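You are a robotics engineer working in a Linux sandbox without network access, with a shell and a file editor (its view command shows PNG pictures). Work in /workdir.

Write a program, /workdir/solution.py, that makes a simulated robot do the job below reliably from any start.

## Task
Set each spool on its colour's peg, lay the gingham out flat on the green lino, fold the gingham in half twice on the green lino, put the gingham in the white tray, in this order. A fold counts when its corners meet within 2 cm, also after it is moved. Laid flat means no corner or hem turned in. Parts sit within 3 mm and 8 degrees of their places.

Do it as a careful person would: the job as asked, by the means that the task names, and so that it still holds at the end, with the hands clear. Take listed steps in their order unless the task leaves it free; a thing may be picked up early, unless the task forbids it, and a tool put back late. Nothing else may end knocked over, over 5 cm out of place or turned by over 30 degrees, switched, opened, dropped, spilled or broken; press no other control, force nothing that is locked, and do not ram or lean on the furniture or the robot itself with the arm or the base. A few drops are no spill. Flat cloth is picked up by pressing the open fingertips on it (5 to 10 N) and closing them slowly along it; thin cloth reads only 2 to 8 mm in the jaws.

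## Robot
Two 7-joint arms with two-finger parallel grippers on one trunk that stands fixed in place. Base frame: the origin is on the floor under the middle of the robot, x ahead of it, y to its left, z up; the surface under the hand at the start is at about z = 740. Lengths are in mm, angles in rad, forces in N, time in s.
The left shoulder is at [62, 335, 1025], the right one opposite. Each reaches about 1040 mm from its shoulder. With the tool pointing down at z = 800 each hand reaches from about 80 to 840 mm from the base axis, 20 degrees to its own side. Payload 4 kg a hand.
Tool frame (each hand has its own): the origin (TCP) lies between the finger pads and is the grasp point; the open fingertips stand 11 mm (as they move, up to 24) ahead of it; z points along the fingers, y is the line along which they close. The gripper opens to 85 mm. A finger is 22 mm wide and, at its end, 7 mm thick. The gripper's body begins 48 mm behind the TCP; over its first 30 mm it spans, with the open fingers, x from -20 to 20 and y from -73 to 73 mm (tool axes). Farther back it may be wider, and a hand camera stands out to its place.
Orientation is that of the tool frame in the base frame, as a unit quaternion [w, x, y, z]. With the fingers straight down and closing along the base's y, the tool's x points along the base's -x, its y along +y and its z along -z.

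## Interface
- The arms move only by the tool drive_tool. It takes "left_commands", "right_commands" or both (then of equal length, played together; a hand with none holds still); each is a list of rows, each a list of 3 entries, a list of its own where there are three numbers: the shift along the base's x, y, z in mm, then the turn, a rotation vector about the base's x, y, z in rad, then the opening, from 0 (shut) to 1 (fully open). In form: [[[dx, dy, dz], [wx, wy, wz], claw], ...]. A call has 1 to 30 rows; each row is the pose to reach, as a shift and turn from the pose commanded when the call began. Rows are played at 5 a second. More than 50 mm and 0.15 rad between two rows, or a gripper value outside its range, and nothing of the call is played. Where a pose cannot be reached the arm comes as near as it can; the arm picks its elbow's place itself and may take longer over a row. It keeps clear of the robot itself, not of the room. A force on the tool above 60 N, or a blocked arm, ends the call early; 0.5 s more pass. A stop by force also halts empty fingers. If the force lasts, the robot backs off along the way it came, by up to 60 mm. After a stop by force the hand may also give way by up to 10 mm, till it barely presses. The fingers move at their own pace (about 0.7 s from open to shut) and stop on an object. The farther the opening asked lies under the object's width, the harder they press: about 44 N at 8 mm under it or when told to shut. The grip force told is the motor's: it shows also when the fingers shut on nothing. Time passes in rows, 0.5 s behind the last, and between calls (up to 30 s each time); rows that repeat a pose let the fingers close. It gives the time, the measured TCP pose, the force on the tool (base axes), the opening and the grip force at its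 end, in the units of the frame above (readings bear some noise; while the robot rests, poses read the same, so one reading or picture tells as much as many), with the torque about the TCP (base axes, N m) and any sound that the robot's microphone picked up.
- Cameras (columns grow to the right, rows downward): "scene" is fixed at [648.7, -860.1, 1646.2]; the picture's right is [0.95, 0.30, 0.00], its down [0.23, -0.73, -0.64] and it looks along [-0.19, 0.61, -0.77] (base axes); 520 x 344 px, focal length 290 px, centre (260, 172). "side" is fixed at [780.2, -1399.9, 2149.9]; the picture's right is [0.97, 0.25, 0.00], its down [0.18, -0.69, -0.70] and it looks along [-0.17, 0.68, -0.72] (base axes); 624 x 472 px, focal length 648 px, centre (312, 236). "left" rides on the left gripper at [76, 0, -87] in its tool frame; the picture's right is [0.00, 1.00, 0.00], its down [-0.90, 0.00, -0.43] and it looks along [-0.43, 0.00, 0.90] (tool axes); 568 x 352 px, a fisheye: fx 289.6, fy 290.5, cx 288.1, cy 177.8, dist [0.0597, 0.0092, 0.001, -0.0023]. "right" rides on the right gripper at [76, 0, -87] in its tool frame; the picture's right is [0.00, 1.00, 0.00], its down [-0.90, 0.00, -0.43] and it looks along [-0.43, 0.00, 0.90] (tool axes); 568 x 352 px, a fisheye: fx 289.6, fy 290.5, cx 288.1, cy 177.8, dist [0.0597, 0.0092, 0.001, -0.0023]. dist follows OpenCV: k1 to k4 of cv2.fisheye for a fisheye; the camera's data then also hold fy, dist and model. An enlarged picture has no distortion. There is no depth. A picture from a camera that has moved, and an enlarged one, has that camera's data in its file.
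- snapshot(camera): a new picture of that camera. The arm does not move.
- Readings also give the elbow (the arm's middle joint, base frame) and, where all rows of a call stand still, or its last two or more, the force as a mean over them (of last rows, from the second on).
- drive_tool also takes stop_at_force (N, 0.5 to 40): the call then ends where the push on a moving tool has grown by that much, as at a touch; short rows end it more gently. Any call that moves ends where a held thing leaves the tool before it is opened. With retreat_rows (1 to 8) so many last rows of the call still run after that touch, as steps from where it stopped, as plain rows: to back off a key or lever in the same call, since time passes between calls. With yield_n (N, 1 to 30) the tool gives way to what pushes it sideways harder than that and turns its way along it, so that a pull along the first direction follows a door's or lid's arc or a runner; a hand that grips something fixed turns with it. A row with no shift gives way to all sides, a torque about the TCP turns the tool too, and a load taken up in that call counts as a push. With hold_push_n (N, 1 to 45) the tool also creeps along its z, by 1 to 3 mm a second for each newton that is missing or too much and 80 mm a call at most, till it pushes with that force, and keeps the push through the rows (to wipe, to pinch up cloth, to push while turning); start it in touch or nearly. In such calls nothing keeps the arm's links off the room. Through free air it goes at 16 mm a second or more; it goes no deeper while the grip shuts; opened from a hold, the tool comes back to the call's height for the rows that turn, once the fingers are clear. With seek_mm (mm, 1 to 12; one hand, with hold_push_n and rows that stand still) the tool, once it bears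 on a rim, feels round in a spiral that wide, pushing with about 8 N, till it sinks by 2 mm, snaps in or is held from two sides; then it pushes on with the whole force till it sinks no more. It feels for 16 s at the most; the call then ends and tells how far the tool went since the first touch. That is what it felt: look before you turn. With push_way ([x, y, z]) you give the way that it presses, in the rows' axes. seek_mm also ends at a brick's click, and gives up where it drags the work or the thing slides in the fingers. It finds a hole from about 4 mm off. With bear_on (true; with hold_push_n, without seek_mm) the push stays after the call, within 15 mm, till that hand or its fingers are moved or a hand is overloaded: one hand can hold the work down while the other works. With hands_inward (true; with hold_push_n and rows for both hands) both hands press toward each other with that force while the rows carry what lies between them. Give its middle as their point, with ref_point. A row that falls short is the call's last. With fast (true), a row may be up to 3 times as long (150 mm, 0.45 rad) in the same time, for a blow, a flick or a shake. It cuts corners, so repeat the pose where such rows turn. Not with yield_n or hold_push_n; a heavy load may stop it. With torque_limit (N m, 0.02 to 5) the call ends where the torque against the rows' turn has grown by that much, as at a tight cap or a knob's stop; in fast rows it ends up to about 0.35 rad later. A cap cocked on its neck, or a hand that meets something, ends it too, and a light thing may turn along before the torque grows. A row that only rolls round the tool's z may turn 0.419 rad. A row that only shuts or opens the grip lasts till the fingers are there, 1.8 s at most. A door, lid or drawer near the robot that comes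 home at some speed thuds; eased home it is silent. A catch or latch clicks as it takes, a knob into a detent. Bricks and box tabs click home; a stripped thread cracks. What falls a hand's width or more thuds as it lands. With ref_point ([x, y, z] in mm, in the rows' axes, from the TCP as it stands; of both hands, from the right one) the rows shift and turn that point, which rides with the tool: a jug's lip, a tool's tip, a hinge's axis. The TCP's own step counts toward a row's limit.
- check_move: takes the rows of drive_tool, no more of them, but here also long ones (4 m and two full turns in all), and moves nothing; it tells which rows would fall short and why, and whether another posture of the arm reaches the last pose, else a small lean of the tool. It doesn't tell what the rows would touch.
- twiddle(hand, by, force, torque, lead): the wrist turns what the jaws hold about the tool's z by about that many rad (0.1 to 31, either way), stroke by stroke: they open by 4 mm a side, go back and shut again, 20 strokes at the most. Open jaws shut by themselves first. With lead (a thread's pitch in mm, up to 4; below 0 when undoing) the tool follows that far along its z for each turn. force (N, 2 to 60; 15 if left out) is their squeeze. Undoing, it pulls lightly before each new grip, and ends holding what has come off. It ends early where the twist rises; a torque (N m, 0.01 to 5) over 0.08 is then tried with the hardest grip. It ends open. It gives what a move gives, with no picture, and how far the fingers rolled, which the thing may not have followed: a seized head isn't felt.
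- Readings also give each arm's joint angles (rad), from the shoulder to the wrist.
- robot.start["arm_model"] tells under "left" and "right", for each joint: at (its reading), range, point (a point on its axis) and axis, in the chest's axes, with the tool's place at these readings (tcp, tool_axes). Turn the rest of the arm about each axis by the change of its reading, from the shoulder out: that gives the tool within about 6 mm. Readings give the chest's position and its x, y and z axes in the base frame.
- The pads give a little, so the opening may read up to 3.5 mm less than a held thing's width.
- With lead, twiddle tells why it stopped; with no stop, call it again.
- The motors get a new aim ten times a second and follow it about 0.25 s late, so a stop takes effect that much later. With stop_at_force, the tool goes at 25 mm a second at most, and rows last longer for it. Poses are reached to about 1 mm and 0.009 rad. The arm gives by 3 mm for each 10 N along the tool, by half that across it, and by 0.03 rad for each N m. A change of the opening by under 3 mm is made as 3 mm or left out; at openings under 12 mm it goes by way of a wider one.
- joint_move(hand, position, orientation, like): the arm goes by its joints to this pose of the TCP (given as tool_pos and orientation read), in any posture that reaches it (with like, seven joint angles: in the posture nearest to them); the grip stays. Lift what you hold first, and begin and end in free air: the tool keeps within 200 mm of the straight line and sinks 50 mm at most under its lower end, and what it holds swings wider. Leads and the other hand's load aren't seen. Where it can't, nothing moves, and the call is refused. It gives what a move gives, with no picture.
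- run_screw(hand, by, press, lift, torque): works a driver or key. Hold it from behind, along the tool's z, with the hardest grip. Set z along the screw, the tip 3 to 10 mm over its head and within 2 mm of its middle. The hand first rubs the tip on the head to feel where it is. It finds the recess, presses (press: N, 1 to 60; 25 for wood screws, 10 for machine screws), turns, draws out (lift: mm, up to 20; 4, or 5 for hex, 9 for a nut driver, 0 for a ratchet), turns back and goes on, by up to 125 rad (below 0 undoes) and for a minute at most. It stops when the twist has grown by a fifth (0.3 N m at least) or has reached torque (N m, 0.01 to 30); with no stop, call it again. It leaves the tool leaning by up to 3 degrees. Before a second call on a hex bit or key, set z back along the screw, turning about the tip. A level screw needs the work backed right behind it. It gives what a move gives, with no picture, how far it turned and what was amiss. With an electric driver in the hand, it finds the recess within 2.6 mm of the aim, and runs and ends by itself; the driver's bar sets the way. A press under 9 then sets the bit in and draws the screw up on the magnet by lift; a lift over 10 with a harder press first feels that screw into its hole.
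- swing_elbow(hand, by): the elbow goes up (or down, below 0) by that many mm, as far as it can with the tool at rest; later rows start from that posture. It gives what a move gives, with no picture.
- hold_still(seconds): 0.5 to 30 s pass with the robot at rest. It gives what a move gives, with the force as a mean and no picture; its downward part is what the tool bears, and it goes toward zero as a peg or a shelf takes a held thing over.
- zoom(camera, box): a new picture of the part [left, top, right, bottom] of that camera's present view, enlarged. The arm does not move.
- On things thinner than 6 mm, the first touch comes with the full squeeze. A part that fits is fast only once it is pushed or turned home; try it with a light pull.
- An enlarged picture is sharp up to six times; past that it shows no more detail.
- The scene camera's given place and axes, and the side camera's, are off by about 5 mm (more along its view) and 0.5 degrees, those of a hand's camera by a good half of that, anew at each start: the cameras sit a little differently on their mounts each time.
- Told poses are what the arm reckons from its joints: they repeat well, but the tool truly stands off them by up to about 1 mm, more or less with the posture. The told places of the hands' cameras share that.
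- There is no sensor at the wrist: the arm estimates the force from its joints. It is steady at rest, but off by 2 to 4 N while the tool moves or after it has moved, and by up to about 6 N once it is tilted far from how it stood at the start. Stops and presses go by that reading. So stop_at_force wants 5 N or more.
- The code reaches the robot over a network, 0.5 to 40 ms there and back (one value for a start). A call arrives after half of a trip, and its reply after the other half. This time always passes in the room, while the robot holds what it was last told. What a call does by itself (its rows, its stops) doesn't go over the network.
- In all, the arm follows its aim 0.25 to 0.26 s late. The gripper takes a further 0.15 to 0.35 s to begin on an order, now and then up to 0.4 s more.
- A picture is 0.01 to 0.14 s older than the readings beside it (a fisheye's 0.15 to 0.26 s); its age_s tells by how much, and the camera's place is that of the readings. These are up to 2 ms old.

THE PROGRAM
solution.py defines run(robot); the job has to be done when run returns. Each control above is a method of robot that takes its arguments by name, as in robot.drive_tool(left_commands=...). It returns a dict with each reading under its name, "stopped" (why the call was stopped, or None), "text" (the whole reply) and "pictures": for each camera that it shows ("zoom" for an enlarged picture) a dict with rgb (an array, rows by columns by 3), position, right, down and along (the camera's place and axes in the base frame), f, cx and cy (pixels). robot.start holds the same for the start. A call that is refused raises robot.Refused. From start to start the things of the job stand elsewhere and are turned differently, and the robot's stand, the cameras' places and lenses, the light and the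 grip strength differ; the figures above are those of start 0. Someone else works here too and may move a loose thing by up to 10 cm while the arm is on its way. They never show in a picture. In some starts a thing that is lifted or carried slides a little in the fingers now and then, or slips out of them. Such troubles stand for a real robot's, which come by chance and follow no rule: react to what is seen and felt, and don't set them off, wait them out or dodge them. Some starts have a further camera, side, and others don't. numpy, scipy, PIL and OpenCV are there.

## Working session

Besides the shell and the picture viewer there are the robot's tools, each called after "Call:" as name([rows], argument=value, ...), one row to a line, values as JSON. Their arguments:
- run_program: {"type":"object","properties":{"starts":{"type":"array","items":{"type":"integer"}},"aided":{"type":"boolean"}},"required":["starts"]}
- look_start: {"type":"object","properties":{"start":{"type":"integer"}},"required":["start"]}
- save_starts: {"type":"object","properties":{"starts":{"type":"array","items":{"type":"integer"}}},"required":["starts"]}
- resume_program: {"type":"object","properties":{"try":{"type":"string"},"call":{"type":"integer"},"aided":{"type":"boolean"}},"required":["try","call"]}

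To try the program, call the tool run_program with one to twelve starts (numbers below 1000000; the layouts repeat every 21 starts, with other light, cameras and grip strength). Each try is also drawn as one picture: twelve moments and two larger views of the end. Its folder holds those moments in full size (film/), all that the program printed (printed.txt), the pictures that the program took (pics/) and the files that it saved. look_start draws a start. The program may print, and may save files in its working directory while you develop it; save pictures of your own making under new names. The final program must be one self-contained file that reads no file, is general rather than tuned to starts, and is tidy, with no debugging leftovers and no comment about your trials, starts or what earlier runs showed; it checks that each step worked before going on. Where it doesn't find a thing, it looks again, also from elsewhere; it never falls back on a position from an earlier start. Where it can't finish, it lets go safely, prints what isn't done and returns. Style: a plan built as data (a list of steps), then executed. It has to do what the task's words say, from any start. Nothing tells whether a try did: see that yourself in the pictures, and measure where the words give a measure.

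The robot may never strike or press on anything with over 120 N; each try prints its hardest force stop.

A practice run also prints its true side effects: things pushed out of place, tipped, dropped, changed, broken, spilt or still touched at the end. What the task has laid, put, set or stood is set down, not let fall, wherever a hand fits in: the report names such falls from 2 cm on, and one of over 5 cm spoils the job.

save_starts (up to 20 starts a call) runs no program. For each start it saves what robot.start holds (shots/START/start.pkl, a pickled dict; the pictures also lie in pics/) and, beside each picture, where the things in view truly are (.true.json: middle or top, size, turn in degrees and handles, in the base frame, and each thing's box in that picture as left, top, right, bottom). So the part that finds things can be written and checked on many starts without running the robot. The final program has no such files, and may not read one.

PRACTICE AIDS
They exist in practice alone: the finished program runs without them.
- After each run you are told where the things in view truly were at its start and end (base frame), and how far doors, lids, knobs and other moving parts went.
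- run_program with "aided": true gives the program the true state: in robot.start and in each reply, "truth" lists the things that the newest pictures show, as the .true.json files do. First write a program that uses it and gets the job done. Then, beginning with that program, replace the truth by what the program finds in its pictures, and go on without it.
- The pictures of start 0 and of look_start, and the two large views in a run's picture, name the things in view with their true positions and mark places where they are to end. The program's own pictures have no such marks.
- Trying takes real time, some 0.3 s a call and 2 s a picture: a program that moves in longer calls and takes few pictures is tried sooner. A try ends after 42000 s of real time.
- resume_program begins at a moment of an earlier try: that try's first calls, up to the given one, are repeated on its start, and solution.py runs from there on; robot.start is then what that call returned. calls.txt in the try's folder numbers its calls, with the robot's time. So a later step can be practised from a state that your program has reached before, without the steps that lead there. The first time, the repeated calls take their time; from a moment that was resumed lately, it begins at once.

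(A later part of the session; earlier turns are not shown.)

View /workdir/view/m.png

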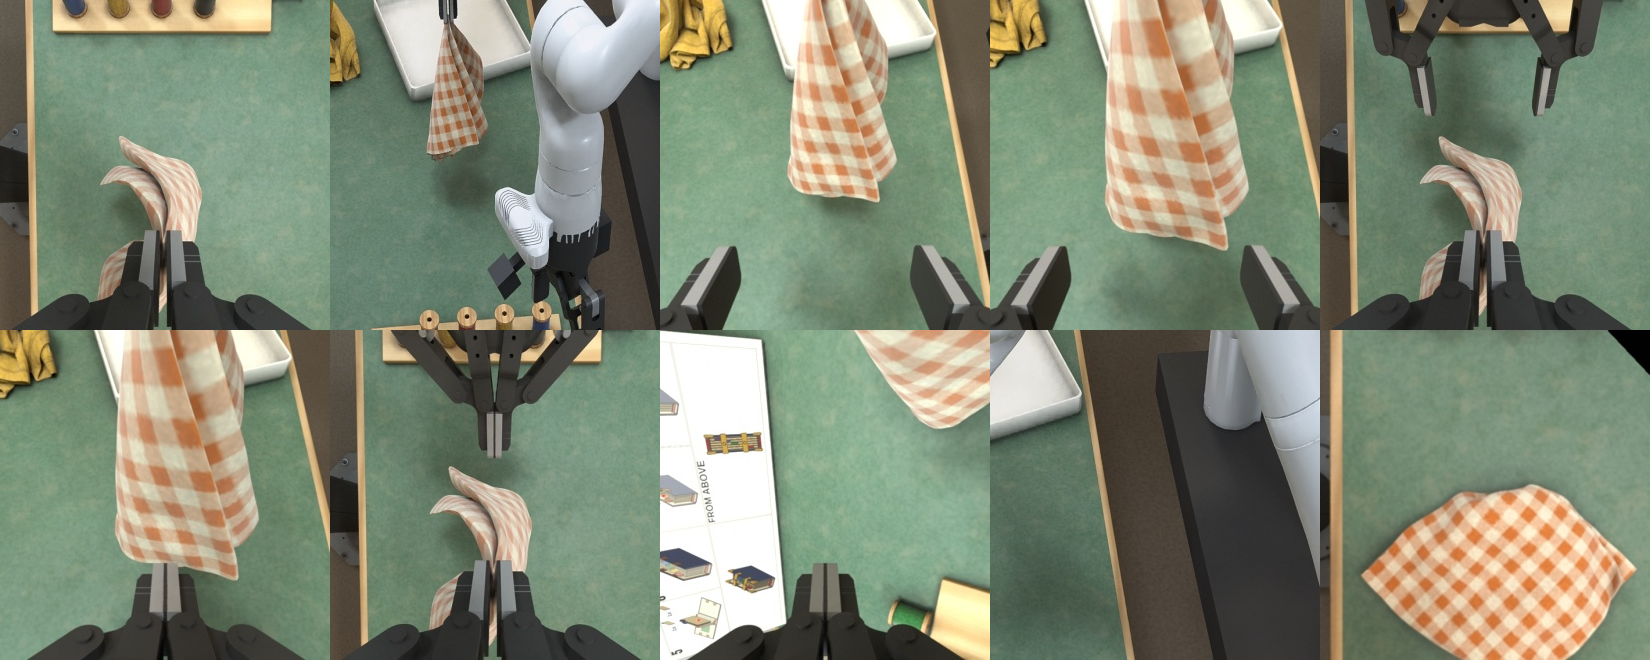

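```bash
cd /workdir; cat dev/fold.py; cat dev/e52.py; cat dev/r.sh
```

```text
# ---------------------------------------------------------------- folding

Hold = collections.namedtuple("Hold", "roll lean depth")
Fold = collections.namedtuple("Fold", "line holds tilt")
FIRST_FOLD = Fold(np.pi / 2, {"left": Hold(0.0, 0.0, -1), "right": Hold(np.pi, 0.0, -1)}, 0.0)
SECOND_FOLD = Fold(np.pi, {"left": Hold(0.0, 0.4, 14), "right": Hold(0.0, 0.0, 12)}, 0.7)
FOLD_WIDTH, FOLD_STROKE, HELD_AHEAD, SLANT = 44.0, 20.0, 12.0, 0.5
TOW_WIDTH, TOW_DEPTH, TOW_TILT = 32.0, 4.0, 0.17
TRAILER, STEER = 152.0, 0.62


def edge_pose(hold, hand, xy, line):
    """The pose that leans inward, with the outer corners of the fingertips just over the cloth, well inside its edge."""
    inward = -side_of(hand) * toward(line)
    pose = Pose(at(xy + hold.depth * inward, TABLE + 9), line + hold.roll, hold.lean * inward, FOLD_WIDTH)
    return pose.shifted(11 * at(np.cos(hold.lean) * inward, np.sin(hold.lean)) - tip_ahead(FOLD_WIDTH) * pose.axes[:, 2])


def held_point(pose):
    return pose.p + HELD_AHEAD * pose.axes[:, 2]


def tilted(pose, vector):
    """The pose, turned about its TCP by this rotation vector."""
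    yaw, lean = split_axes(rotation(vector) @ pose.axes)
    return pose.but(yaw=pose.yaw + wrap(yaw - pose.yaw), lean=lean)


def tow_path(hitch, facing, goal, way):
    """The places and headings of a towed cloth's front that bring it to the goal, heading about that way."""
    path = []
    while (goal - hitch) @ way > 1 and len(path) < 60:
        axle = hitch - TRAILER * toward(facing)
        aim = goal + ((axle - goal) @ way + 110) * way
        steer = np.clip(3 * wrap(heading(aim - axle) - facing), -STEER, STEER)
        step = min(15.0, (goal - hitch) @ way + 1)
        hitch, facing = hitch + step * toward(facing + steer), facing + step * np.sin(steer) / TRAILER
        path.append((hitch, facing, (goal - hitch) @ way))
    return path


class Folder:
    """Folds the cloth by lifting its middle line and laying it down to one side, and tows it into the tray."""

    def __init__(self, cloth, tray):
        self.cloth, self.tray, self.bench, self.arms = cloth, tray, cloth.bench, cloth.arms
        self.spine_way = self.depth = self.breadth = None

    def take_middle(self, fold):
        """Pinches both ends of the stripe's edge that runs through the middle of the cloth."""
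        cloth, bench = self.cloth, self.bench
        ends = dict(zip(HANDS, cloth.sheet.edge_middles(toward(fold.line))[::2]))
        span = ends["left"] - ends["right"]
        line, way = fold.line + wrap(heading(span) - fold.line), across(unit(span))
        self.depth, self.breadth = cloth.sheet.extent(way).mean() / 2, cloth.sheet.extent(span).mean()
        wave = 1j * np.sign(stripes(cloth.view, ends["right"], way, unit(span), norm(span) - 4).imag)
        over = {hand: edge_pose(fold.holds[hand], hand, ends[hand], line).shifted(50 * UP).but(width=FULL_OPENING) for hand in HANDS}
        bench.park("left")
        for hand in reversed(HANDS):
            bench.swing_to(hand, reachable(hand, over[hand].shifted(at(45 * side_of(hand) * unit(span), 130))))
        bench.move({hand: [over[hand]] for hand in HANDS})
        for hand in HANDS:
            view = Map([bench.picture(hand, FINGERTIPS)], TABLE + 2, ends[hand], 60, 0.5)
            top(view)  # dev
            seen = stripes(view, ends[hand], way, -side_of(hand) * unit(span), 4 + CHECK)
            print("  middle off", round(np.angle(seen / wave) / (2 * np.pi) * CHECK, 1), round(abs(seen), 3))  # dev
            ends[hand] = ends[hand] + np.angle(seen / wave) / (2 * np.pi) * CHECK * way
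        cloth.pinch({hand: edge_pose(fold.holds[hand], hand, ends[hand], line) for hand in HANDS})

    def lay_over(self, fold, end, line, drag):
        """Lifts the cloth till both halves hang and lays it down, so that the fold comes to lie at the end, along that line."""
        arms, move = self.arms, self.cloth.move_abreast
        left, right = (held_point(arms.pose(hand))[:2] for hand in HANDS)
        middle, gap, turn = (left + right) / 2, norm(left - right) + 1, wrap(heading(left - right) - line)
        self.spine_way = way = across(toward(line))

        def stage(xy, height, angle=line, tilt=fold.tilt):
            poses = {}
            for hand, hold in fold.holds.items():
                outward = side_of(hand) * toward(angle)
                place = at(xy + gap / 2 * outward, TABLE + height)
                pose = Pose(place + HELD_AHEAD * UP, angle + hold.roll, -hold.lean * outward, 0)
                pose = reachable(hand, tilted(pose, at(-tilt * toward(angle), 0)))
                poses[hand] = off_shoulder(hand, pose.shifted(place - held_point(pose)))
            return poses

        start = end - drag * way
        move([stage(middle, height, line + turn, 0) for height in (110, self.depth + 25)] +
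             [stage(middle + t * (start - middle), self.depth + 25, line + (1 - t) * turn, t * t * fold.tilt)
              for t in (0.25, 0.5, 0.75, 1)], step=30)
        arms.rest(1.0)
        state("hang"); glance(self.bench, start)  # dev
        self.cloth.check_hold(HANDS)
        short = 0 if fold.tilt else FOLD_STROKE - 5
        move([stage(end - back * way, height) for back, height in
              ((drag, self.depth), (0.65 * drag, self.depth - 33), (60, 38), (35, 23), (short, 20))], step=25)
        state(f"laid {miss()}")  # dev
        if fold.tilt:
            arms.move({hand: [arms.pose(hand).but(width=20).shifted(6 * at(-np.cos(fold.tilt) * way, np.sin(fold.tilt)))] * 2
                       for hand in HANDS})
        else:
            arms.grip({hand: 34 for hand in HANDS})
            self.cloth.press(HANDS, 3)
            self.cloth.bear({hand: [arms.pose(hand).shifted(at(FOLD_STROKE * way, 0))] for hand in HANDS}, 3)
        arms.move({hand: [arms.pose(hand).shifted(at((8 + 25 * fold.tilt) * way, rise)) for rise in (20, 60)] for hand in HANDS}, step=15)
        state(f"left {miss()}")  # dev
        return end - self.depth / 2 * way

    def check_fold(self, outline):
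        """Layers that do not lie on each other make the outline larger than half the cloth."""
        self.cloth.sheet = sheet = Sheet(outline)
        deeper, broader = sheet.extent(self.spine_way) - self.depth, sheet.extent(across(self.spine_way)) - self.breadth
        state(f"FOLD deeper {deeper} broader {broader} flaw {sheet.flaw:.1f} miss {miss()}")  # dev
        if abs(deeper).max() > 14 or abs(broader).max() > 18 or sheet.flaw > 15:
            raise Trouble("the corners do not meet")

    def fold_once(self):
        """Lifts the cloth by the middles of its side hems and lays it down toward the robot."""
        cloth = self.cloth
        end = np.array([max(340, cloth.near_end + 35), cloth.place[1]])
        self.take_middle(FIRST_FOLD)
        self.check_fold(cloth.inspect(self.lay_over(FIRST_FOLD, end, FIRST_FOLD.line, min(350, cloth.far_end - end[0])))[0])

    def fold_twice(self):
        """Lifts the strip by the middles of its long edges and lays it down slantwise before the tray."""
        cloth, tray, line = self.cloth, self.tray, np.pi / 2 + SLANT
        y = cloth.strip[0] + 150
        x = tray.middle[0] + (y - 130 - tray.middle[1]) * tray.way[0] / tray.way[1] - 15
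        end = np.array([np.clip(x, cloth.near_end + 75, cloth.far_end - 320), y])
        self.take_middle(SECOND_FOLD)
        near = self.lay_over(SECOND_FOLD, end, line, min(320, (cloth.far_end - 45 - end[0]) / np.cos(SLANT)))
        self.bench.go_home()
        self.check_fold(self.find_square(near))

    def find_square(self, near):
        """The outline of the folded cloth that lies about there, on the lino or in the tray."""
        tray = self.tray
        self.bench.park("left")
        view = Map([self.bench.look("right", near, 400, box=WIDE)], TABLE + 6, near, 230)
        in_tray, at_tray = (view.box(tray.middle, tray.way, half, half) for half in (TRAY_INSIDE, TRAY_HALF + 22))
        white = np.percentile(view.saturation[in_tray & view.seen], 25) if (in_tray & view.seen).any() else 0
        cloth = view.gingham((self.bench.table.at(self.cloth.wood, view.xy) > 0.5) & ~in_tray)
        cloth &= ~at_tray | (view.saturation > white + 0.11)
        outlines = view.outlines(view.grown(view.grown(view.grown(view.grown(cloth, -2), 10), -20), 12))
        top(view)  # dev
        if not outlines or area(outlines[0]) < 100 ** 2:
            raise Trouble("the folded gingham is not where it was")
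        return view.outlines(view.filled(hull(view.xy[cloth & view.grown(view.filled(outlines[0]), 5)])))[0]

    def tow(self):
        """Takes the folded cloth by the middle of its second fold and draws it over the rim into the tray."""
        hand, arms, tray = "right", self.arms, self.tray
        front, rear = self.cloth.sheet.edge_middles(self.spine_way)[::2]
        facing, hitch = heading(front - rear), front - TOW_DEPTH * unit(front - rear)
        path = tow_path(hitch, facing, tray.middle + (self.depth / 2 - 10) * tray.way, tray.way)
        if not path:
            raise Trouble("the gingham lies askew on the tray")
        roll = min(np.pi / 2 * np.arange(-5, 6, 2), key=lambda r: max(abs(f + r - mid_yaw(hand, p)) for p, f, _ in path))
        way = toward(facing)
        pose = over_table(hitch + 22 * TOW_TILT * way, facing + roll, TOW_WIDTH).but(lean=-TOW_TILT * way).shifted(8 * UP)
        if self.cloth.gather({hand: pose}, creep=at(-0.42 * TOW_WIDTH * way, 0)):
            peek(self.bench, [hand]); state(f"hitched {miss()}")  # dev
            arms.go(hand, *[Pose(at(p, TABLE + min(np.interp(left, [0, 25, 70], [34, 50, 74]), 54 + 3 * i)), f + roll, width=0)
                            for i, (p, f, left) in enumerate(path)])
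        end = arms.pose(hand)
        self.spine_way = toward(end.yaw - roll)
        arms.grip({hand: 34})
        arms.go(hand, *[arms.pose(hand).shifted(at(8 * self.spine_way, rise)) for rise in (25, 70)], step=20)
        return end.p[:2] - self.depth / 2 * self.spine_way

    def put_away(self):
        near = self.cloth.sheet.middle
        for _ in range(5):
            self.tray.find()
            outline = self.find_square(near)
            self.check_fold(outline)
            state(f"TRAY over {self.tray.overhang(outline):.0f}")  # dev
            if self.tray.overhang(outline) < 0:
                return
            near = self.tow()
        raise Trouble("the gingham is not inside the tray")
def run(robot):
    global GL; GL=('side',)
    B=begin(robot,3000); l,r,p=KNOWN[os.getcwd().split('start')[-1]]; B.offsets={'left':np.array(l),'right':np.array(r)}
    A=B.arms; A.rest(); S=Spools(B); T=Tray(B); C=Cloth(B,S,T); F=Folder(C,T); f=SECOND_FOLD; f0=f._replace(lean=0.)
    P=dict(s=85,w=44,push=6,pull=20,rise=22,lap=10,w2=44,dy=0,stop=0); P.update(VAR.get(RUN,{})); print(P)
    O,Q=np.array([320.,-52]),np.array([510.,-52.+P['dy']]); X=toward(0); Y=toward(np.pi/2); box=(184,100,392,308); h='right'
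    B.go_home(); ends={'left':O,'right':Q}
    over={k:edge_pose(f,k,ends[k],np.pi,0,85).shifted(50*UP) for k in HANDS}
    for hand in reversed(HANDS): B.swing_to(hand, reachable(hand, over[hand].shifted(at(45 * side_of(hand) * -X, 130))))
    mid=edge_pose(f,'left',O,np.pi,P['s'],P['w']); C.gather({'left':mid},P['push'])
    A.go('left',A.pose('left').shifted([-P['pull'],0,P['rise']-28]),step=10); state('pulled')
    B.go(h,edge_pose(f0,h,Q,np.pi,-10,85).shifted(55*UP)); v=Map([B.picture(h,FINGERTIPS)],TABLE+2,Q,60,.5); top(v); glance(B,(O+Q)/2,150)
    xs=np.arange(-30,30,.5); w=v.at(v.warmth>.11,Q+lattice(xs,[-27,-24,24,27])).reshape(len(xs),-1).mean(1); hem=Q+xs[np.flatnonzero(w>.7).max()]*X; print('hem',hem)
    if P['stop']: return
    pose=edge_pose(f0,h,hem,np.pi,P['lap']-22,P['w2']); B.go(h,pose.shifted(20*UP),pose); C.press([h],6); peek(B,[h],box)
    C.bear({h:[A.pose(h).but(width=0)]},6); C.rise([h],12); state('pinched'); peek(B,[h],box)
    A.go('left',mid.but(width=0).shifted([-P['lap'],0,14])); A.grip({'left':34}); C.rise(['left'],30); peek(B,[h],box)
    C.gather({'left':edge_pose(f,'left',O,np.pi,7,32)},10); peek(B,[h],box)
    left,right=(held_point(A.pose(k)) for k in HANDS); gap=norm(left-right)+2; mid=(left+right)[:2]/2; print('gap',gap)
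    def stage(xy,z):
        o={}
        for k in HANDS:
            out=side_of(k)*-X; place=at(xy+gap/2*out,TABLE+z)
            pose=reachable(k,Pose(place+12*UP,np.pi+f.rolls[k],-.3*out*(k=='left'),0)); o[k]=pose.shifted(place-held_point(pose))
        return o
    x=335+gap/2; end=np.array([x,-190.])
    C.move_abreast([stage(mid,60),stage(mid,120),stage(mid,203),stage(end+290*Y,203)],step=30); A.rest(1.); state(f'hang {miss()}'); peek(B,[h],box)
    C.move_abreast([stage(end+b*Y,z) for b,z in ((290,178),(180,145),(45,38),(15,19))],step=25); state(f'laid {miss()}'); peek(B,[h],box)
    A.grip({k:34 for k in HANDS}); C.press(HANDS,3); C.bear({k:[A.pose(k).shifted([0,-20,0])] for k in HANDS},3)
    A.move({k:[A.pose(k).shifted([0,-8,z]) for z in (25,60)] for k in HANDS},step=20); state(f'FOLD {miss()}')
    B.park('left'); top(Map([B.look('right',(420,-100),330,box=WIDE)],TABLE+5,(420,-100),140,.5))
VAR={}
#!/bin/bash
# short logs and pictures of runs
cd /workdir; date; F=""
for r in "$@"; do echo "-- $r"; grep -E "strip|hem|pinched|hang|FOLD|TRAY|Trouble|could|Error|NOT OK" runs/${r}_start*/log.txt | cut -c1-190 | head -14
F="$F $(ls runs/${r}_start*/[vpt][0-9]*.jpg | awk -F/ '{print substr($3,2) " " $0}' | sort | cut -d' ' -f2 | head -${M:-12})"; done
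python3 - $F <<'P'
import cv2,numpy as np,sys
import os; T=[]; S=int(os.environ.get("S",240))
for f in sys.argv[1:]:
    i=cv2.imread(f)
    if '/v' in f: i=i[170:-170,170:-170]
    for k in range(round(i.shape[1]/i.shape[0])): T.append(cv2.resize(i[:,k*i.shape[0]:(k+1)*i.shape[0]],(S,S),interpolation=cv2.INTER_AREA))
import os; n=int(os.environ.get("N",8)); T+=[T[0]*0]*(-len(T)%n); cv2.imwrite('view/m.png',np.vstack([np.hstack(T[i:i+n]) for i in range(0,len(T),n)]))
P
```

```bash
cd /workdir; cat dev/motion.py; cat dev/x.py; ls runs/121_start8; head -c 3000 runs/121_start8/log.txt
```

```text
import collections
import contextlib
import itertools

import cv2
import numpy as np
from scipy.spatial.transform import Rotation

HANDS = ("left", "right")
SHOULDER = {"left": np.array([62.0, 335.0, 1025.0]), "right": np.array([62.0, -335.0, 1025.0])}
UPPER_ARM, FOREARM, HAND_LENGTH = 421.0, 314.0, 310.0
FULL_OPENING = 85.0
DOWN = np.diag([-1.0, 1.0, -1.0])
CAMERA_AT = np.array([76.0, 0.0, -87.0])
UP = np.array([0.0, 0.0, 1.0])


def norm(v):
    return float(np.linalg.norm(v))


def unit(v):
    v = np.asarray(v, float)
    return v / max(norm(v), 1e-9)


def at(xy, z):
    return np.array([xy[0], xy[1], z], float)


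def heading(v):
    return float(np.arctan2(v[1], v[0]))


def toward(angle):
    return np.array([np.cos(angle), np.sin(angle)])


def across(v):
    return np.array([-v[1], v[0]], float)


def wrap(angle, period=2 * np.pi):
    return (angle + period / 2) % period - period / 2


def rotation(vector):
    return Rotation.from_rotvec(vector).as_matrix()


def other(hand):
    return HANDS[hand == "left"]


def side_of(hand):
    return np.sign(SHOULDER[hand][1])


def tip_ahead(width):
    """How far the fingertips stand ahead of the TCP at this opening."""
    return float(np.sqrt(57.15 ** 2 - (width / 2 - 4.9) ** 2) - 32.8)


class Pose:
    """A hand's place, its yaw (not wrapped), the way and angle its tips lean, and its opening."""

    def __init__(self, p, yaw, lean=(0.0, 0.0), width=FULL_OPENING):
        self.p, self.yaw = np.array(p, float), float(yaw)
        self.lean, self.width = np.array(lean, float), float(width)

    @property
    def axes(self):
        return rotation([self.lean[1], -self.lean[0], 0]) @ rotation([0, 0, self.yaw]) @ DOWN

    def but(self, **changes):
        return Pose(**{**vars(self), **changes})

    def shifted(self, shift):
        return self.but(p=self.p + shift)

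    def blend(self, goal, t):
        return Pose(**{k: v + t * (vars(goal)[k] - v) for k, v in vars(self).items()})


def split_axes(axes):
    """The yaw and lean of a tool frame."""
    z = axes[:, 2]
    lean = unit(z[:2]) * np.arccos(np.clip(-z[2], -1, 1))
    upright = rotation([lean[1], -lean[0], 0]).T @ axes
    return heading(-upright[:, 0]), lean


def mid_yaw(hand, p):
    """The yaw at which the wrist's last joint stands in the middle of its range."""
    return heading(np.asarray(p)[:2] - SHOULDER[hand][:2]) + np.pi


def easy_yaw(hand, p, yaw, period=np.pi):
    """Of the yaws that are alike, the one that leaves the wrist most room."""
    middle = mid_yaw(hand, p)
    return middle + wrap(yaw - middle, period)


def in_reach(hand, pose, margin=30.0):
    z = pose.axes[:, 2]
    arm = pose.p - HAND_LENGTH * z - SHOULDER[hand]
    d = norm(arm)
    if not 265 < d < UPPER_ARM + FOREARM - margin:
        return False
    along = (d * d + UPPER_ARM ** 2 - FOREARM ** 2) / (2 * d)
    elbow = along * arm / d + np.sqrt(UPPER_ARM ** 2 - along ** 2) * unit(UP - arm * arm[2] / d ** 2)
    return unit(arm - elbow) @ z > np.cos(1.9)


def reachable(hand, pose):
    """The pose, with the tips leaning away from the shoulder as far as the arm needs."""
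    outward = unit(pose.p[:2] - SHOULDER[hand][:2])
    for angle in np.arange(0, 1.3, 0.03):
        trial = pose.but(lean=pose.lean + angle * outward)
        if in_reach(hand, trial):
            return trial
    return pose


class Arms:
    """Moves the hands through absolute poses."""

    def __init__(self, robot):
        self.robot, self.last = robot, robot.start
        self.asked = {h: 0.0 if self.last[h + "_finger_force"] > 5 else self.opening(h) for h in HANDS}

    def opening(self, hand):
        return min(float(self.last[hand + "_gripper_width"]), FULL_OPENING)

    def force(self, hand):
        return np.array(self.last[hand + "_force"], float)

    def pose(self, hand):
        w, x, y, z = self.last[hand + "_orientation"]
        yaw, lean = split_axes(Rotation.from_quat([x, y, z, w]).as_matrix())
        p = self.last[hand + "_tool_pos"]
        roll = self.last[hand + "_joint angles"][6] * (1 if hand == "left" else -1)
        guess = mid_yaw(hand, p) - roll
        return Pose(p, guess + wrap(yaw - guess), lean, self.asked[hand])

    def move(self, paths, step=45.0, turn=0.14, **options):
        """Takes each hand through its list of poses; the lists are equally long and played together."""
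        now = {h: self.pose(h) for h in paths}
        rows = {h: [] for h in paths}
        for goals in zip(*paths.values()):
            legs = [(now[h], goal) for h, goal in zip(paths, goals)]
            count = max(self.rows_needed(a, b, step, turn) for a, b in legs)
            for h, (a, b) in zip(paths, legs):
                rows[h] += [a.blend(b, (i + 1) / count) for i in range(count)]
                now[h] = b
        for first in range(0, len(next(iter(rows.values()))), 30):
            part = {h: rows[h][first:first + 30] for h in paths}
            self.last = self.robot.drive_tool(**{h + "_commands": self.encode(h, part[h]) for h in paths}, **options)
            self.asked.update({h: part[h][-1].width for h in paths})
            if self.last["stopped"]:
                return False
            if "hold_push_n" not in options and any(norm(self.pose(h).p - part[h][-1].p) > 8 for h in paths):
                return False
        return True

    @staticmethod
    def rows_needed(a, b, step, turn):
        tilt, roll = norm(b.lean - a.lean), abs(b.yaw - a.yaw)
        upright = max(norm(a.lean), norm(b.lean)) < 0.5
        angle = np.hypot(tilt, roll) * 1.05 if upright else tilt + roll
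        return int(max(1, np.ceil(norm(b.p - a.p) / step), np.ceil(angle / turn)))

    def encode(self, hand, poses):
        base = self.pose(hand)
        return [[(q.p - base.p).tolist(), Rotation.from_matrix(q.axes @ base.axes.T).as_rotvec().tolist(),
                 float(np.clip(q.width / FULL_OPENING, 0, 1))] for q in poses]

    def go(self, hand, *poses, **options):
        return self.move({hand: poses}, **options)

    def grip(self, widths):
        self.move({h: [self.pose(h).but(width=w)] for h, w in widths.items()})

    def rest(self, seconds=0.5):
        self.last = self.robot.hold_still(seconds=seconds)
import os
def TC(): return np.array(TRUTH['gingham']['own_corners'],float)
KNOWN={'8':([-.2,1.4,-3.8],[.8,3.2,.1],[510.,-47]),'18':([1.5,-2.5,0],[-.8,1.4,1.7],[510.,-93])}
RUN=int(os.getcwd().split('/')[-1][:3])
def start(robot):
    B=begin(robot,2000); l,r,p=KNOWN[os.getcwd().split('start')[-1].split('_')[0]]; B.offsets={'left':np.array(l),'right':np.array(r)}
    C=Cloth(B); C.place=np.array(p); C.far_end=780; return B,C,B.arms
PICS=[]
def peek(B,hands=HANDS,box=(204,130,372,298)):
    for h in hands:
        PICS.append(cv2.resize(B.robot.zoom(camera=h,box=list(box))['pictures']['zoom']['rgb'][:,:,::-1],(330,330),interpolation=cv2.INTER_AREA))
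def wide(B,xy,half=230,cam='side'):
    s=B.robot.start['pictures'].get(cam) or SIDECAM
    d=np.array(xy,float)-s['position']; u=np.array([d@s['right'],d@s['down']])/(d@s['along'])*s['f']+[s['cx'],s['cy']]; r=half*s['f']/(d@s['along'])
    PICS.append(cv2.resize(B.robot.zoom(camera=cam,box=[int(v) for v in (*(u-r),*(u+r))])['pictures']['zoom']['rgb'][:,:,::-1],(330,330),interpolation=cv2.INTER_AREA))
def top(view): PICS.append(cv2.resize(np.ascontiguousarray(view.rgb[::-1,:,::-1].clip(0,255).astype(np.uint8)),(330,330),interpolation=cv2.INTER_AREA))
def dump(cols=5):
    P=PICS+[np.zeros_like(PICS[0])]*(-len(PICS)%cols)
    cv2.imwrite('peek.jpg',np.vstack([np.hstack(P[i:i+cols]) for i in range(0,len(P),cols)]))
def miss():
    T=TC(); D=np.linalg.norm(T[:,None]-T[None],axis=-1); return np.round(np.sort(D[np.triu_indices(4,1)])).astype(int).tolist()
calls.txt
film
film.png
log.txt
p013.jpg
p016.jpg
p019.jpg
p023.jpg
p028.jpg
p031.jpg
p033.jpg
pics
printed.txt
solution.py
t013.jpg
t042.jpg
{'s': 85, 'w': 44, 'push': 6, 'pull': 20, 'rise': 22, 'lap': 10, 'w2': 44, 'dy': 0, 'stop': 0}
[9 t352] pinched l[409, -52, 792] w2.0 [[496, 130, 741], [499, -217, 741], [502, -216, 742], [493, 90, 747]] 0.44
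[10 t353] pulled l[389, -52, 786] w2.0 [[496, 130, 741], [499, -217, 741], [505, -204, 743], [492, 80, 744]] 0.46
hem [505.5 -52. ]
[19 t365] pinched l[389, -52, 786] w2.0 r[506, -52, 775] w2.8 [[501, 123, 741], [516, -199, 741], [520, -185, 743], [495, 73, 748]] 0.45
[28 t378] pinched l[330, -53, 790] w3.2 r[506, -52, 776] w2.8 [[495, 125, 741], [505, -200, 741], [509, -189, 742], [491, 75, 747]] 0.44
gap 175.18688353294291
[31 t383] hang [29, 32, 35, 39, 47, 50] l[332, 100, 954] w3.2 r[510, 100, 954] w2.8 [[495, 104, 751], [510, 86, 782], [486, 75, 769], [476, 121, 771]] 0.09
[33 t387] laid [17, 17, 24, 32, 32, 33] l[331, -175, 770] w3.2 r[510, -175, 771] w2.8 [[498, 4, 741], [507, -28, 741], [490, -27, 741], [487, -5, 750]] 0.27
[38 t392] FOLD [17, 17, 23, 32, 32, 34] [[499, -15, 741], [508, -48, 741], [491, -46, 741], [488, -25, 750]] 0.27
```

```bash
cd /workdir; S=300 N=5 M=12 dev/r.sh 121 >/dev/null; cat dev/cloth.py
```

```text
# ---------------------------------------------------------------- the cloth

PINCH_WIDTH, PINCH_PUSH = 40.0, 6.0
SIDE_WIDTH, SIDE_HOLD = 35.0, 30.5
LANDING = ((44, 0.4), (33, 0.4), (24, 0.4), (14, 0.24), (5, 0.0))
GOOD_CORNER = 0.15
MOST_LAYS = 40
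FACING_YAWS = {"left": np.pi / 2, "right": 3 * np.pi / 2}


def yaw_along(hand, way):
    """The yaw at which the fingers close along this way, so that it points to the other hand at a yaw of pi."""
    return np.pi + wrap(heading(way) + side_of(hand) * np.pi / 2)


def over_table(xy, yaw, width=PINCH_WIDTH):
    return Pose(at(xy, TABLE + tip_ahead(width) + 7), yaw, width=width)


def hem_pose(hand, hem, abreast=False):
    """The pose just over the cloth in which the fingers close along the hem; abreast, with the camera over the cloth."""
    if abreast:
        return over_table(hem.xy + 12 * hem.inward + (SIDE_HOLD - FROM_SIDE) * hem.along,
                          easy_yaw(hand, hem.xy, heading(-hem.inward), 2 * np.pi), SIDE_WIDTH)
    return over_table(hem.xy + FROM_HEM * hem.inward, yaw_along(hand, hem.along))


def arms_apart(poses):
    """How far each hand is from the other arm, seen from above."""
    return min(np.linalg.norm(np.linspace(SHOULDER[hand], poses[hand].p, 40)[:, :2] - poses[other(hand)].p[:2], axis=1).min()
               for hand in HANDS)


class Cloth:
    """Lays the gingham out flat."""

    def __init__(self, bench, spools, tray):
        self.bench, self.arms, self.spools, self.tray = bench, bench.arms, spools, tray
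        self.place = self.strip = self.near_end = self.far_end = self.wood = self.levels = self.view = self.sheet = None
        self.last_way = 1

    def choose_place(self):
        """Looks the table over and finds the widest strip of free lino."""
        self.bench.survey()
        view, lino = self.bench.table, self.bench.lino
        cloth = view.gingham()
        bare = view.grown(view.grown(view.lino | view.grown(cloth, 12), 12), -12)
        ys, x = view.xy[:, 0, 1], 510.0
        blocked = ys[np.any(~bare & (abs(view.xy[..., 0] - x) < SIDE / 2), 1)]
        room = abs(ys[:, None] - blocked).min(1) - SIDE / 2
        y = ys[np.argmax(np.minimum(room, 50) - 0.1 * abs(ys))]
        self.place, self.strip = np.array([x, y]), (blocked[blocked < y].max(), blocked[blocked > y].min())
        ahead = ~bare & (abs(view.xy[..., 1] - y) < SIDE / 2 - 20) & (view.xy[..., 0] > x + SIDE / 2)
        self.near_end, self.far_end = view.xy[lino, 0].min(), np.min(view.xy[ahead, 0] - 30, initial=780)
        if self.wood is None:
            self.wood = view.grown(view.grown(~view.lino & ~view.grown(cloth, 20), -3), 4)
        board = view.box(self.spools.board, self.spools.way, 170, 95)
        self.levels = {TABLE + 35: view.distance(view.grown(view.grown(self.wood & ~board, -6), 4)),
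                       STAND_TOP + SPOOL_LENGTH + 2: view.distance(view.box(self.spools.stand, self.spools.way, 152, 32))}
        print(stamp(), "place", self.place, self.strip, self.near_end, self.far_end)  # dev

    def make_room(self):
        """Slides the tray a little way off if the cloth would hardly fit beside it."""
        self.choose_place()
        self.tray.find()
        lacking = SIDE + 85 - (self.strip[1] - self.strip[0])
        if lacking > 15 and not self.tray.slid:
            self.tray.slide(min(lacking, TRAY_PLAY))
            self.tray.find()
            self.wood = None
            self.choose_place()
        print(stamp(), "tray", self.tray.middle, np.degrees(heading(self.tray.way)), TRUTH.get("white tray"))  # dev

    def read(self, pictures, middle, half=330):
        self.view = view = Map(pictures, TABLE + 2, middle, half)
        outlines = view.outlines(view.gingham(self.bench.table.at(self.wood, view.xy) > 0.5))
        if not outlines or area(outlines[0]) < (np.min(half) / 3.5) ** 2:
            raise Trouble("the gingham is not in sight")
        corners = find_corners(view, outlines[0])
        show(view, outlines[0], corners)  # dev
        return outlines[0], corners

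    def inspect(self, middle):
        """The outline and corners of the cloth that lies about there, seen with both hands."""
        return self.read(self.bench.look_with_both([middle + [0, 115 * side_of(h)] for h in HANDS], 470), middle)

    def find(self):
        """The outline and corners of the cloth, wherever on the table it lies."""
        with contextlib.suppress(Trouble):
            outline, corners = self.inspect(self.place)
            if abs(outline - self.place).max() < 300:
                return outline, corners
        self.choose_place()
        return self.read(self.bench.overview, (540, -85), np.array([400, 640]))

    def can_pinch(self, hand, pose):
        return in_reach(hand, pose, 20) and abs(pose.yaw - mid_yaw(hand, pose.p)) < 2.6 \
            and clearance(self.bench.table, self.levels, pose) > 0

    def bear(self, paths, push):
        """Takes the hands through these poses while they press down."""
        self.arms.move(paths, step=8, hold_push_n=push, push_way=[0, 0, -1])

    def press(self, hands, push):
        self.bear({hand: [self.arms.pose(hand).shifted(-4 * UP)] * 4 for hand in hands}, push)

    def gather(self, poses, push=PINCH_PUSH, creep=None):
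        """Presses the open fingertips on the cloth, shuts them, moving by creep meanwhile, and lifts a little."""
        arms = self.arms
        self.bench.travel_both(poses)
        self.press(poses, push)
        if creep is not None:
            self.bear({hand: [arms.pose(hand).but(width=pose.width * (1 - t)).shifted(t * creep) for t in np.linspace(0, 1, 7)[1:]]
                       for hand, pose in poses.items()}, push)
        self.bear({hand: [arms.pose(hand).but(width=0)] for hand in poses}, push)
        self.rise(poses, 28)
        state("pinched")  # dev
        return self.holds(poses)

    def put_back(self, poses):
        """Lowers what the fingers have gathered and draws it flat again by opening them."""
        self.arms.move({hand: [pose.but(width=0)] for hand, pose in poses.items()}, step=15)
        self.press(poses, PINCH_PUSH)
        self.bear({hand: [self.arms.pose(hand).but(width=pose.width + 2)] for hand, pose in poses.items()}, PINCH_PUSH)
        self.rise(poses, 20)

    def pinch(self, poses):
        if not self.gather(poses):
            self.put_back(poses)
            raise Trouble("the fingers missed the cloth")

    def rise(self, hands, by):
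        self.arms.move({hand: [self.arms.pose(hand).shifted(by * UP)] for hand in hands}, step=28)

    def holds(self, hands):
        return all(self.arms.opening(hand) > 0.9 for hand in hands)

    def check_hold(self, hands):
        if not self.holds(hands):
            raise Trouble("the cloth is not in the fingers")

    def take_hems(self, hems):
        """Looks at each hand's place on a hem from close by and pinches it."""
        abreast = len(hems) > 1
        self.bench.travel_both({hand: eye_pose(hand, hem.xy, 240, hem_pose(hand, hem, True).yaw if abreast else None)
                                for hand, hem in hems.items()})
        poses = {}
        for hand, hem in hems.items():
            found = [h for c in self.read([self.bench.picture(hand)], hem.xy, 130)[1] for h in c.hems
                     if norm(h.xy - hem.xy) < 25 and min(h.along @ hem.along, h.inward @ hem.inward) > 0.7]
            view = self.view
            if not found and view.at(view.warmth, hem.xy + FROM_HEM * hem.inward) < 0.11:
                raise Trouble("a corner is no longer where it was seen")
            poses[hand] = hem_pose(hand, min(found or [hem], key=lambda h: norm(h.xy - hem.xy)), abreast)
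        self.pinch(poses)

    def release(self, hands):
        self.arms.grip({hand: PINCH_WIDTH for hand in hands})
        self.rise(hands, 55)
        state("released")  # dev

    def let_go(self):
        """Lays down on the lino whatever the hands still hold, opens them and lifts them clear."""
        arms = self.arms
        holders = [hand for hand in HANDS if arms.asked[hand] == 0 and self.holds([hand])]
        for hand in HANDS:
            if hand not in holders[:1]:
                arms.grip({hand: 50})
                self.bench.lift_clear(hand)
        for hand in holders[:1]:
            with contextlib.suppress(Trouble):
                self.trail(hand)
            arms.grip({hand: 50})
        self.bench.go_home()

    def lane(self, hand):
        return self.place + [-200, -130 * side_of(hand)], self.place + [165, 25 + 180 * side_of(hand)]

    def trail(self, hand):
        """Lifts the held cloth till it hangs free and lays it out behind the hand."""
        self.bench.park(other(hand))
        first, last = self.lane(hand)
        now, yaw = self.arms.pose(hand), yaw_along(hand, first - last)
        lift = [now.but(p=at(now.p, TABLE + 200)), Pose(at((now.p[:2] + self.place) / 2, TABLE + 450), now.yaw, width=0),
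                Pose(at(first, TABLE + 470), yaw, width=0)]
        self.bench.go(hand, *[reachable(hand, pose) for pose in lift], step=35)
        self.arms.rest(1.0)
        lay = [Pose(at(first + t * (last - first), TABLE + z), yaw, width=0) for t, z in ((0.35, 300), (0.7, 130), (1, 60))]
        self.bench.go(hand, *[reachable(hand, pose) for pose in lay], step=28)
        state("trailed")  # dev
        self.check_hold([hand])

    def shake_out(self, outline):
        """Takes the heap by its top and draws it out, so that a corner trails behind."""
        view, middle = self.view, centroid(outline)
        inside = view.xy[view.grown(view.filled(outline), -15)][::23]
        options = ((hand, reachable(hand, over_table(xy, mid_yaw(hand, xy), 50)))
                   for xy in sorted(inside, key=lambda xy: norm(xy - middle))
                   for hand in sorted(HANDS, key=lambda h: norm(xy - SHOULDER[h][:2])))
        hand, pose = next((option for option in options if self.can_pinch(*option)), (None, None))
        if not hand:
            raise Trouble("the gingham is out of reach")
        self.bench.park(other(hand))
        self.bench.travel(hand, pose.shifted((20 if area(outline) < 0.35 * SIDE ** 2 else 6) * UP))
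        self.arms.grip({hand: 0})
        state("heap")  # dev
        if self.arms.opening(hand) < 1:
            self.arms.grip({hand: pose.width})
            self.pinch({hand: pose})
        return hand

    def abreast(self, middle, z, gap, yaws=None, turn=np.pi / 2):
        """Poses of the shut hands that far apart on a level line."""
        poses = {hand: Pose(at(middle + side_of(hand) * gap / 2 * toward(turn), TABLE + z),
                            yaws[hand] if yaws else np.pi, width=0) for hand in HANDS}
        return {hand: reachable(hand, within_reach(hand, pose)) for hand, pose in poses.items()}

    def move_abreast(self, stages, **options):
        self.bench.move({hand: [stage[hand] for stage in stages] for hand in HANDS}, **options)

    def gap(self):
        return norm(self.arms.pose("left").p - self.arms.pose("right").p)

    def hang(self, goal, height, yaws=None):
        """Lifts the cloth by both hands and brings them side by side over the goal."""
        now = {hand: self.arms.pose(hand) for hand in HANDS}
        line, middle = now["left"].p - now["right"].p, (now["left"].p + now["right"].p)[:2] / 2
        turn = wrap(np.pi / 2 - heading(line))
        self.move_abreast([self.abreast(middle + t * (goal - middle), z * height, norm(line[:2]) - 4,
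                                        {h: now[h].yaw + t * ((yaws[h] if yaws else np.pi) - now[h].yaw) for h in HANDS},
                                        heading(line) + t * turn)
                           for t, z in ((0, 0.33), (0.2, 0.66), (0.5, 0.95), (0.75, 1), (1, 1))], step=35)

    def draw_taut(self, middle, height, most, yaws=None):
        """Draws the hands apart till the cloth between them is taut; tells how far apart they are then."""
        for _ in range(4):
            goal = self.abreast(middle, height, max(self.gap(), most), yaws)
            free = self.arms.move({hand: [goal[hand]] for hand in HANDS}, stop_at_force=7)
            pull = (self.arms.force("right") - self.arms.force("left"))[1] / 2
            print("  stretch", round(self.gap()), round(pull, 1))  # dev
            if free or pull > 2.5:
                break
        state("taut")  # dev
        self.check_hold(HANDS)
        return self.gap() - (0 if free else 7)

    def spread(self):
        """Hangs the cloth between the hands and lays it down behind them; tells how far apart they are."""
        end = self.place[0] + SIDE / 2 - 18
        start = np.array([end - 467, self.place[1]])
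        self.hang(start, 385)
        gap = self.draw_taut(start, 385, 440)
        aside = max(gap - SIDE, 0) / 2
        self.move_abreast([self.abreast(start + [x, y], z, gap) for x, y, z in
                           ((0, 0, 368), (100, 0, 316), (422, aside, 64), (467, aside, 59))], step=25)
        state("laid")  # dev
        return gap

    def lay_by_sides(self, hems):
        """Hangs the cloth by two opposite hems, lays it down behind the hands and strokes the held pleat flat."""
        arms, way = self.arms, -np.sign(hems["left"].along[0])
        yaws = FACING_YAWS
        end = self.place + [way * (SIDE / 2 - 62), 0]
        start = np.array([np.clip(end[0] - way * 440, 215, self.far_end), end[1]])
        self.take_hems(hems)
        self.hang(start, 355, yaws)
        gap = self.draw_taut(start, 355, max(self.gap() + 6, SIDE - 28), yaws)

        def stage(xy, tips, tilt=0.0):
            poses = self.abreast(xy, tips + tip_ahead(0), gap, yaws)
            return {hand: pose.but(lean=[way * tilt, 0]).shifted(tip_ahead(0) * np.array([-way * np.sin(tilt), 0, np.cos(tilt) - 1]))
                    if tilt else pose for hand, pose in poses.items()}

        landing = [stage(end, tips, tilt) for tips, tilt in LANDING]
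        self.move_abreast([stage(start, 314), stage(start + [way * 105, 0], 276), stage(end - [way * 40, 0], 50),
                           landing[0]], step=25)
        self.move_abreast(landing[1:], step=10)
        state("lowered")  # dev
        self.press(HANDS, PINCH_PUSH)
        self.bear({hand: [arms.pose(hand).but(width=SIDE_WIDTH + 4)] for hand in HANDS}, PINCH_PUSH)
        self.bear({hand: [arms.pose(hand).shifted([way * 25, 0, 0])] for hand in HANDS}, 4)
        self.rise(HANDS, 55)
        self.last_way = way
        state("smoothed")  # dev

    def next_corner(self, holder, aim, adjacent):
        """Takes, with the free hand, the best corner of the cloth that trails behind the holder."""
        free, held = other(holder), self.arms.pose(holder)
        yaw = yaw_along(free, held.p[:2] - aim)
        options = []
        for corner in self.read([self.bench.look(free, aim, 430, yaw + np.pi / 2, WIDE)], aim, 300)[1]:
            distance = norm(corner.xy - held.p[:2])
            for hem in corner.hems:
                pose = hem_pose(free, hem)
                if self.can_pinch(free, pose) and arms_apart({free: pose, holder: held}) > 165:
                    merit = min(corner.quality, 0.45) + (235 < distance < 345) * (0.5 if adjacent else 0.2 * (corner.quality > 0.15))
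                    options.append((merit + distance / 4000 + 0.02 * hem.along @ unit(held.p[:2] - hem.xy), corner, hem))
        if not options:
            raise Trouble("no second corner is free")
        _, corner, hem = max(options, key=lambda option: option[0])
        print("  next", corner.xy, round(corner.quality, 2), round(norm(corner.xy - held.p[:2])))  # dev
        self.take_hems({free: hem})

    def open_out(self, holder, by_corner):
        """Opens the held cloth out, taking corner after corner with the free hand till two of them share a hem."""
        spread = False
        for _ in range(5):
            if not spread:
                self.trail(holder)
            aim = self.place + [-40, 0] if spread else np.mean(self.lane(holder), 0) + [-50, -45 * side_of(holder)]
            self.next_corner(holder, aim, spread)
            spread, by_corner = by_corner, True
            if spread and self.spread() < 350:
                break
            self.release([holder])
            holder = other(holder)
        self.release([hand for hand in HANDS if self.arms.asked[hand] == 0])

    def best_pair(self, outline, corners):
        """Places on two opposite hems, near the ends of the hem between them, that the hands can take together; or None."""
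        pairs, open_share = [], area(outline) / SIDE ** 2
        for left, right in itertools.permutations(corners, 2):
            line, front = left.xy - right.xy, (left.hem_toward(right.xy), right.hem_toward(left.xy))
            hems = {hand: corner.hems[corner.hems[0] is hem] for hand, corner, hem in zip(HANDS, (left, right), front)}
            shared = min(-front[0].along @ unit(line), front[1].along @ unit(line), front[0].inward @ front[1].inward) > 0.85
            square = min(-side_of(hand) * hem.inward @ unit(line) for hand, hem in hems.items()) > 0.7
            quality = min(left.quality, right.quality)
            if shared and square and 270 < norm(line) < SIDE + 25 and unit(line)[1] > 0.6 and (quality > 0.2 or open_share > 0.65) \
                    and all(self.can_pinch(hand, hem_pose(hand, hem, True)) for hand, hem in hems.items()):
                pairs.append((quality + min(norm(line), SIDE) / 200 + 0.3 * self.last_way * front[0].inward[0], hems))
        return max(pairs, key=lambda pair: pair[0])[1] if pairs else None

    def lay_flat(self):
        """Lays the cloth down by a hem again and again; where that gains nothing, opens it out anew from a corner."""
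        self.last_way, widest, idle = 1, 0, 0
        for attempt in range(MOST_LAYS):
            self.bench.untwist()
            outline, corners = self.find()
            self.sheet = Sheet(outline)
            print("  sheet", self.sheet.sides, round(self.sheet.flaw, 1), round(self.sheet.area / SIDE ** 2, 3))  # dev
            if self.sheet.is_flat():
                return
            idle = 0 if self.sheet.area > 1.015 * widest else idle + 1
            widest = max(widest, self.sheet.area)
            pair = self.best_pair(outline, corners) if idle < (2 if widest < 0.9 * SIDE ** 2 else 5) else None
            singles = [(hand, hem) for c in corners if c.quality > GOOD_CORNER for hem in c.hems
                       for hand in sorted(HANDS, key=lambda h: -side_of(h) * (c.xy - self.place)[1])
                       if self.can_pinch(hand, hem_pose(hand, hem))]
            try:
                if pair:
                    self.lay_by_sides(pair)
                    continue
                self.last_way, widest = 1, 0
                if singles:
                    hand, hem = singles[attempt % len(singles) if idle else 0]
                    self.bench.park(other(hand))
                    self.take_hems({hand: hem})
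                    self.open_out(hand, True)
                else:
                    self.open_out(self.shake_out(outline), False)
            except Trouble as trouble:
                print(f"gingham: {trouble}; looking again")
                self.let_go()
        raise Trouble("the gingham does not lie flat")
```

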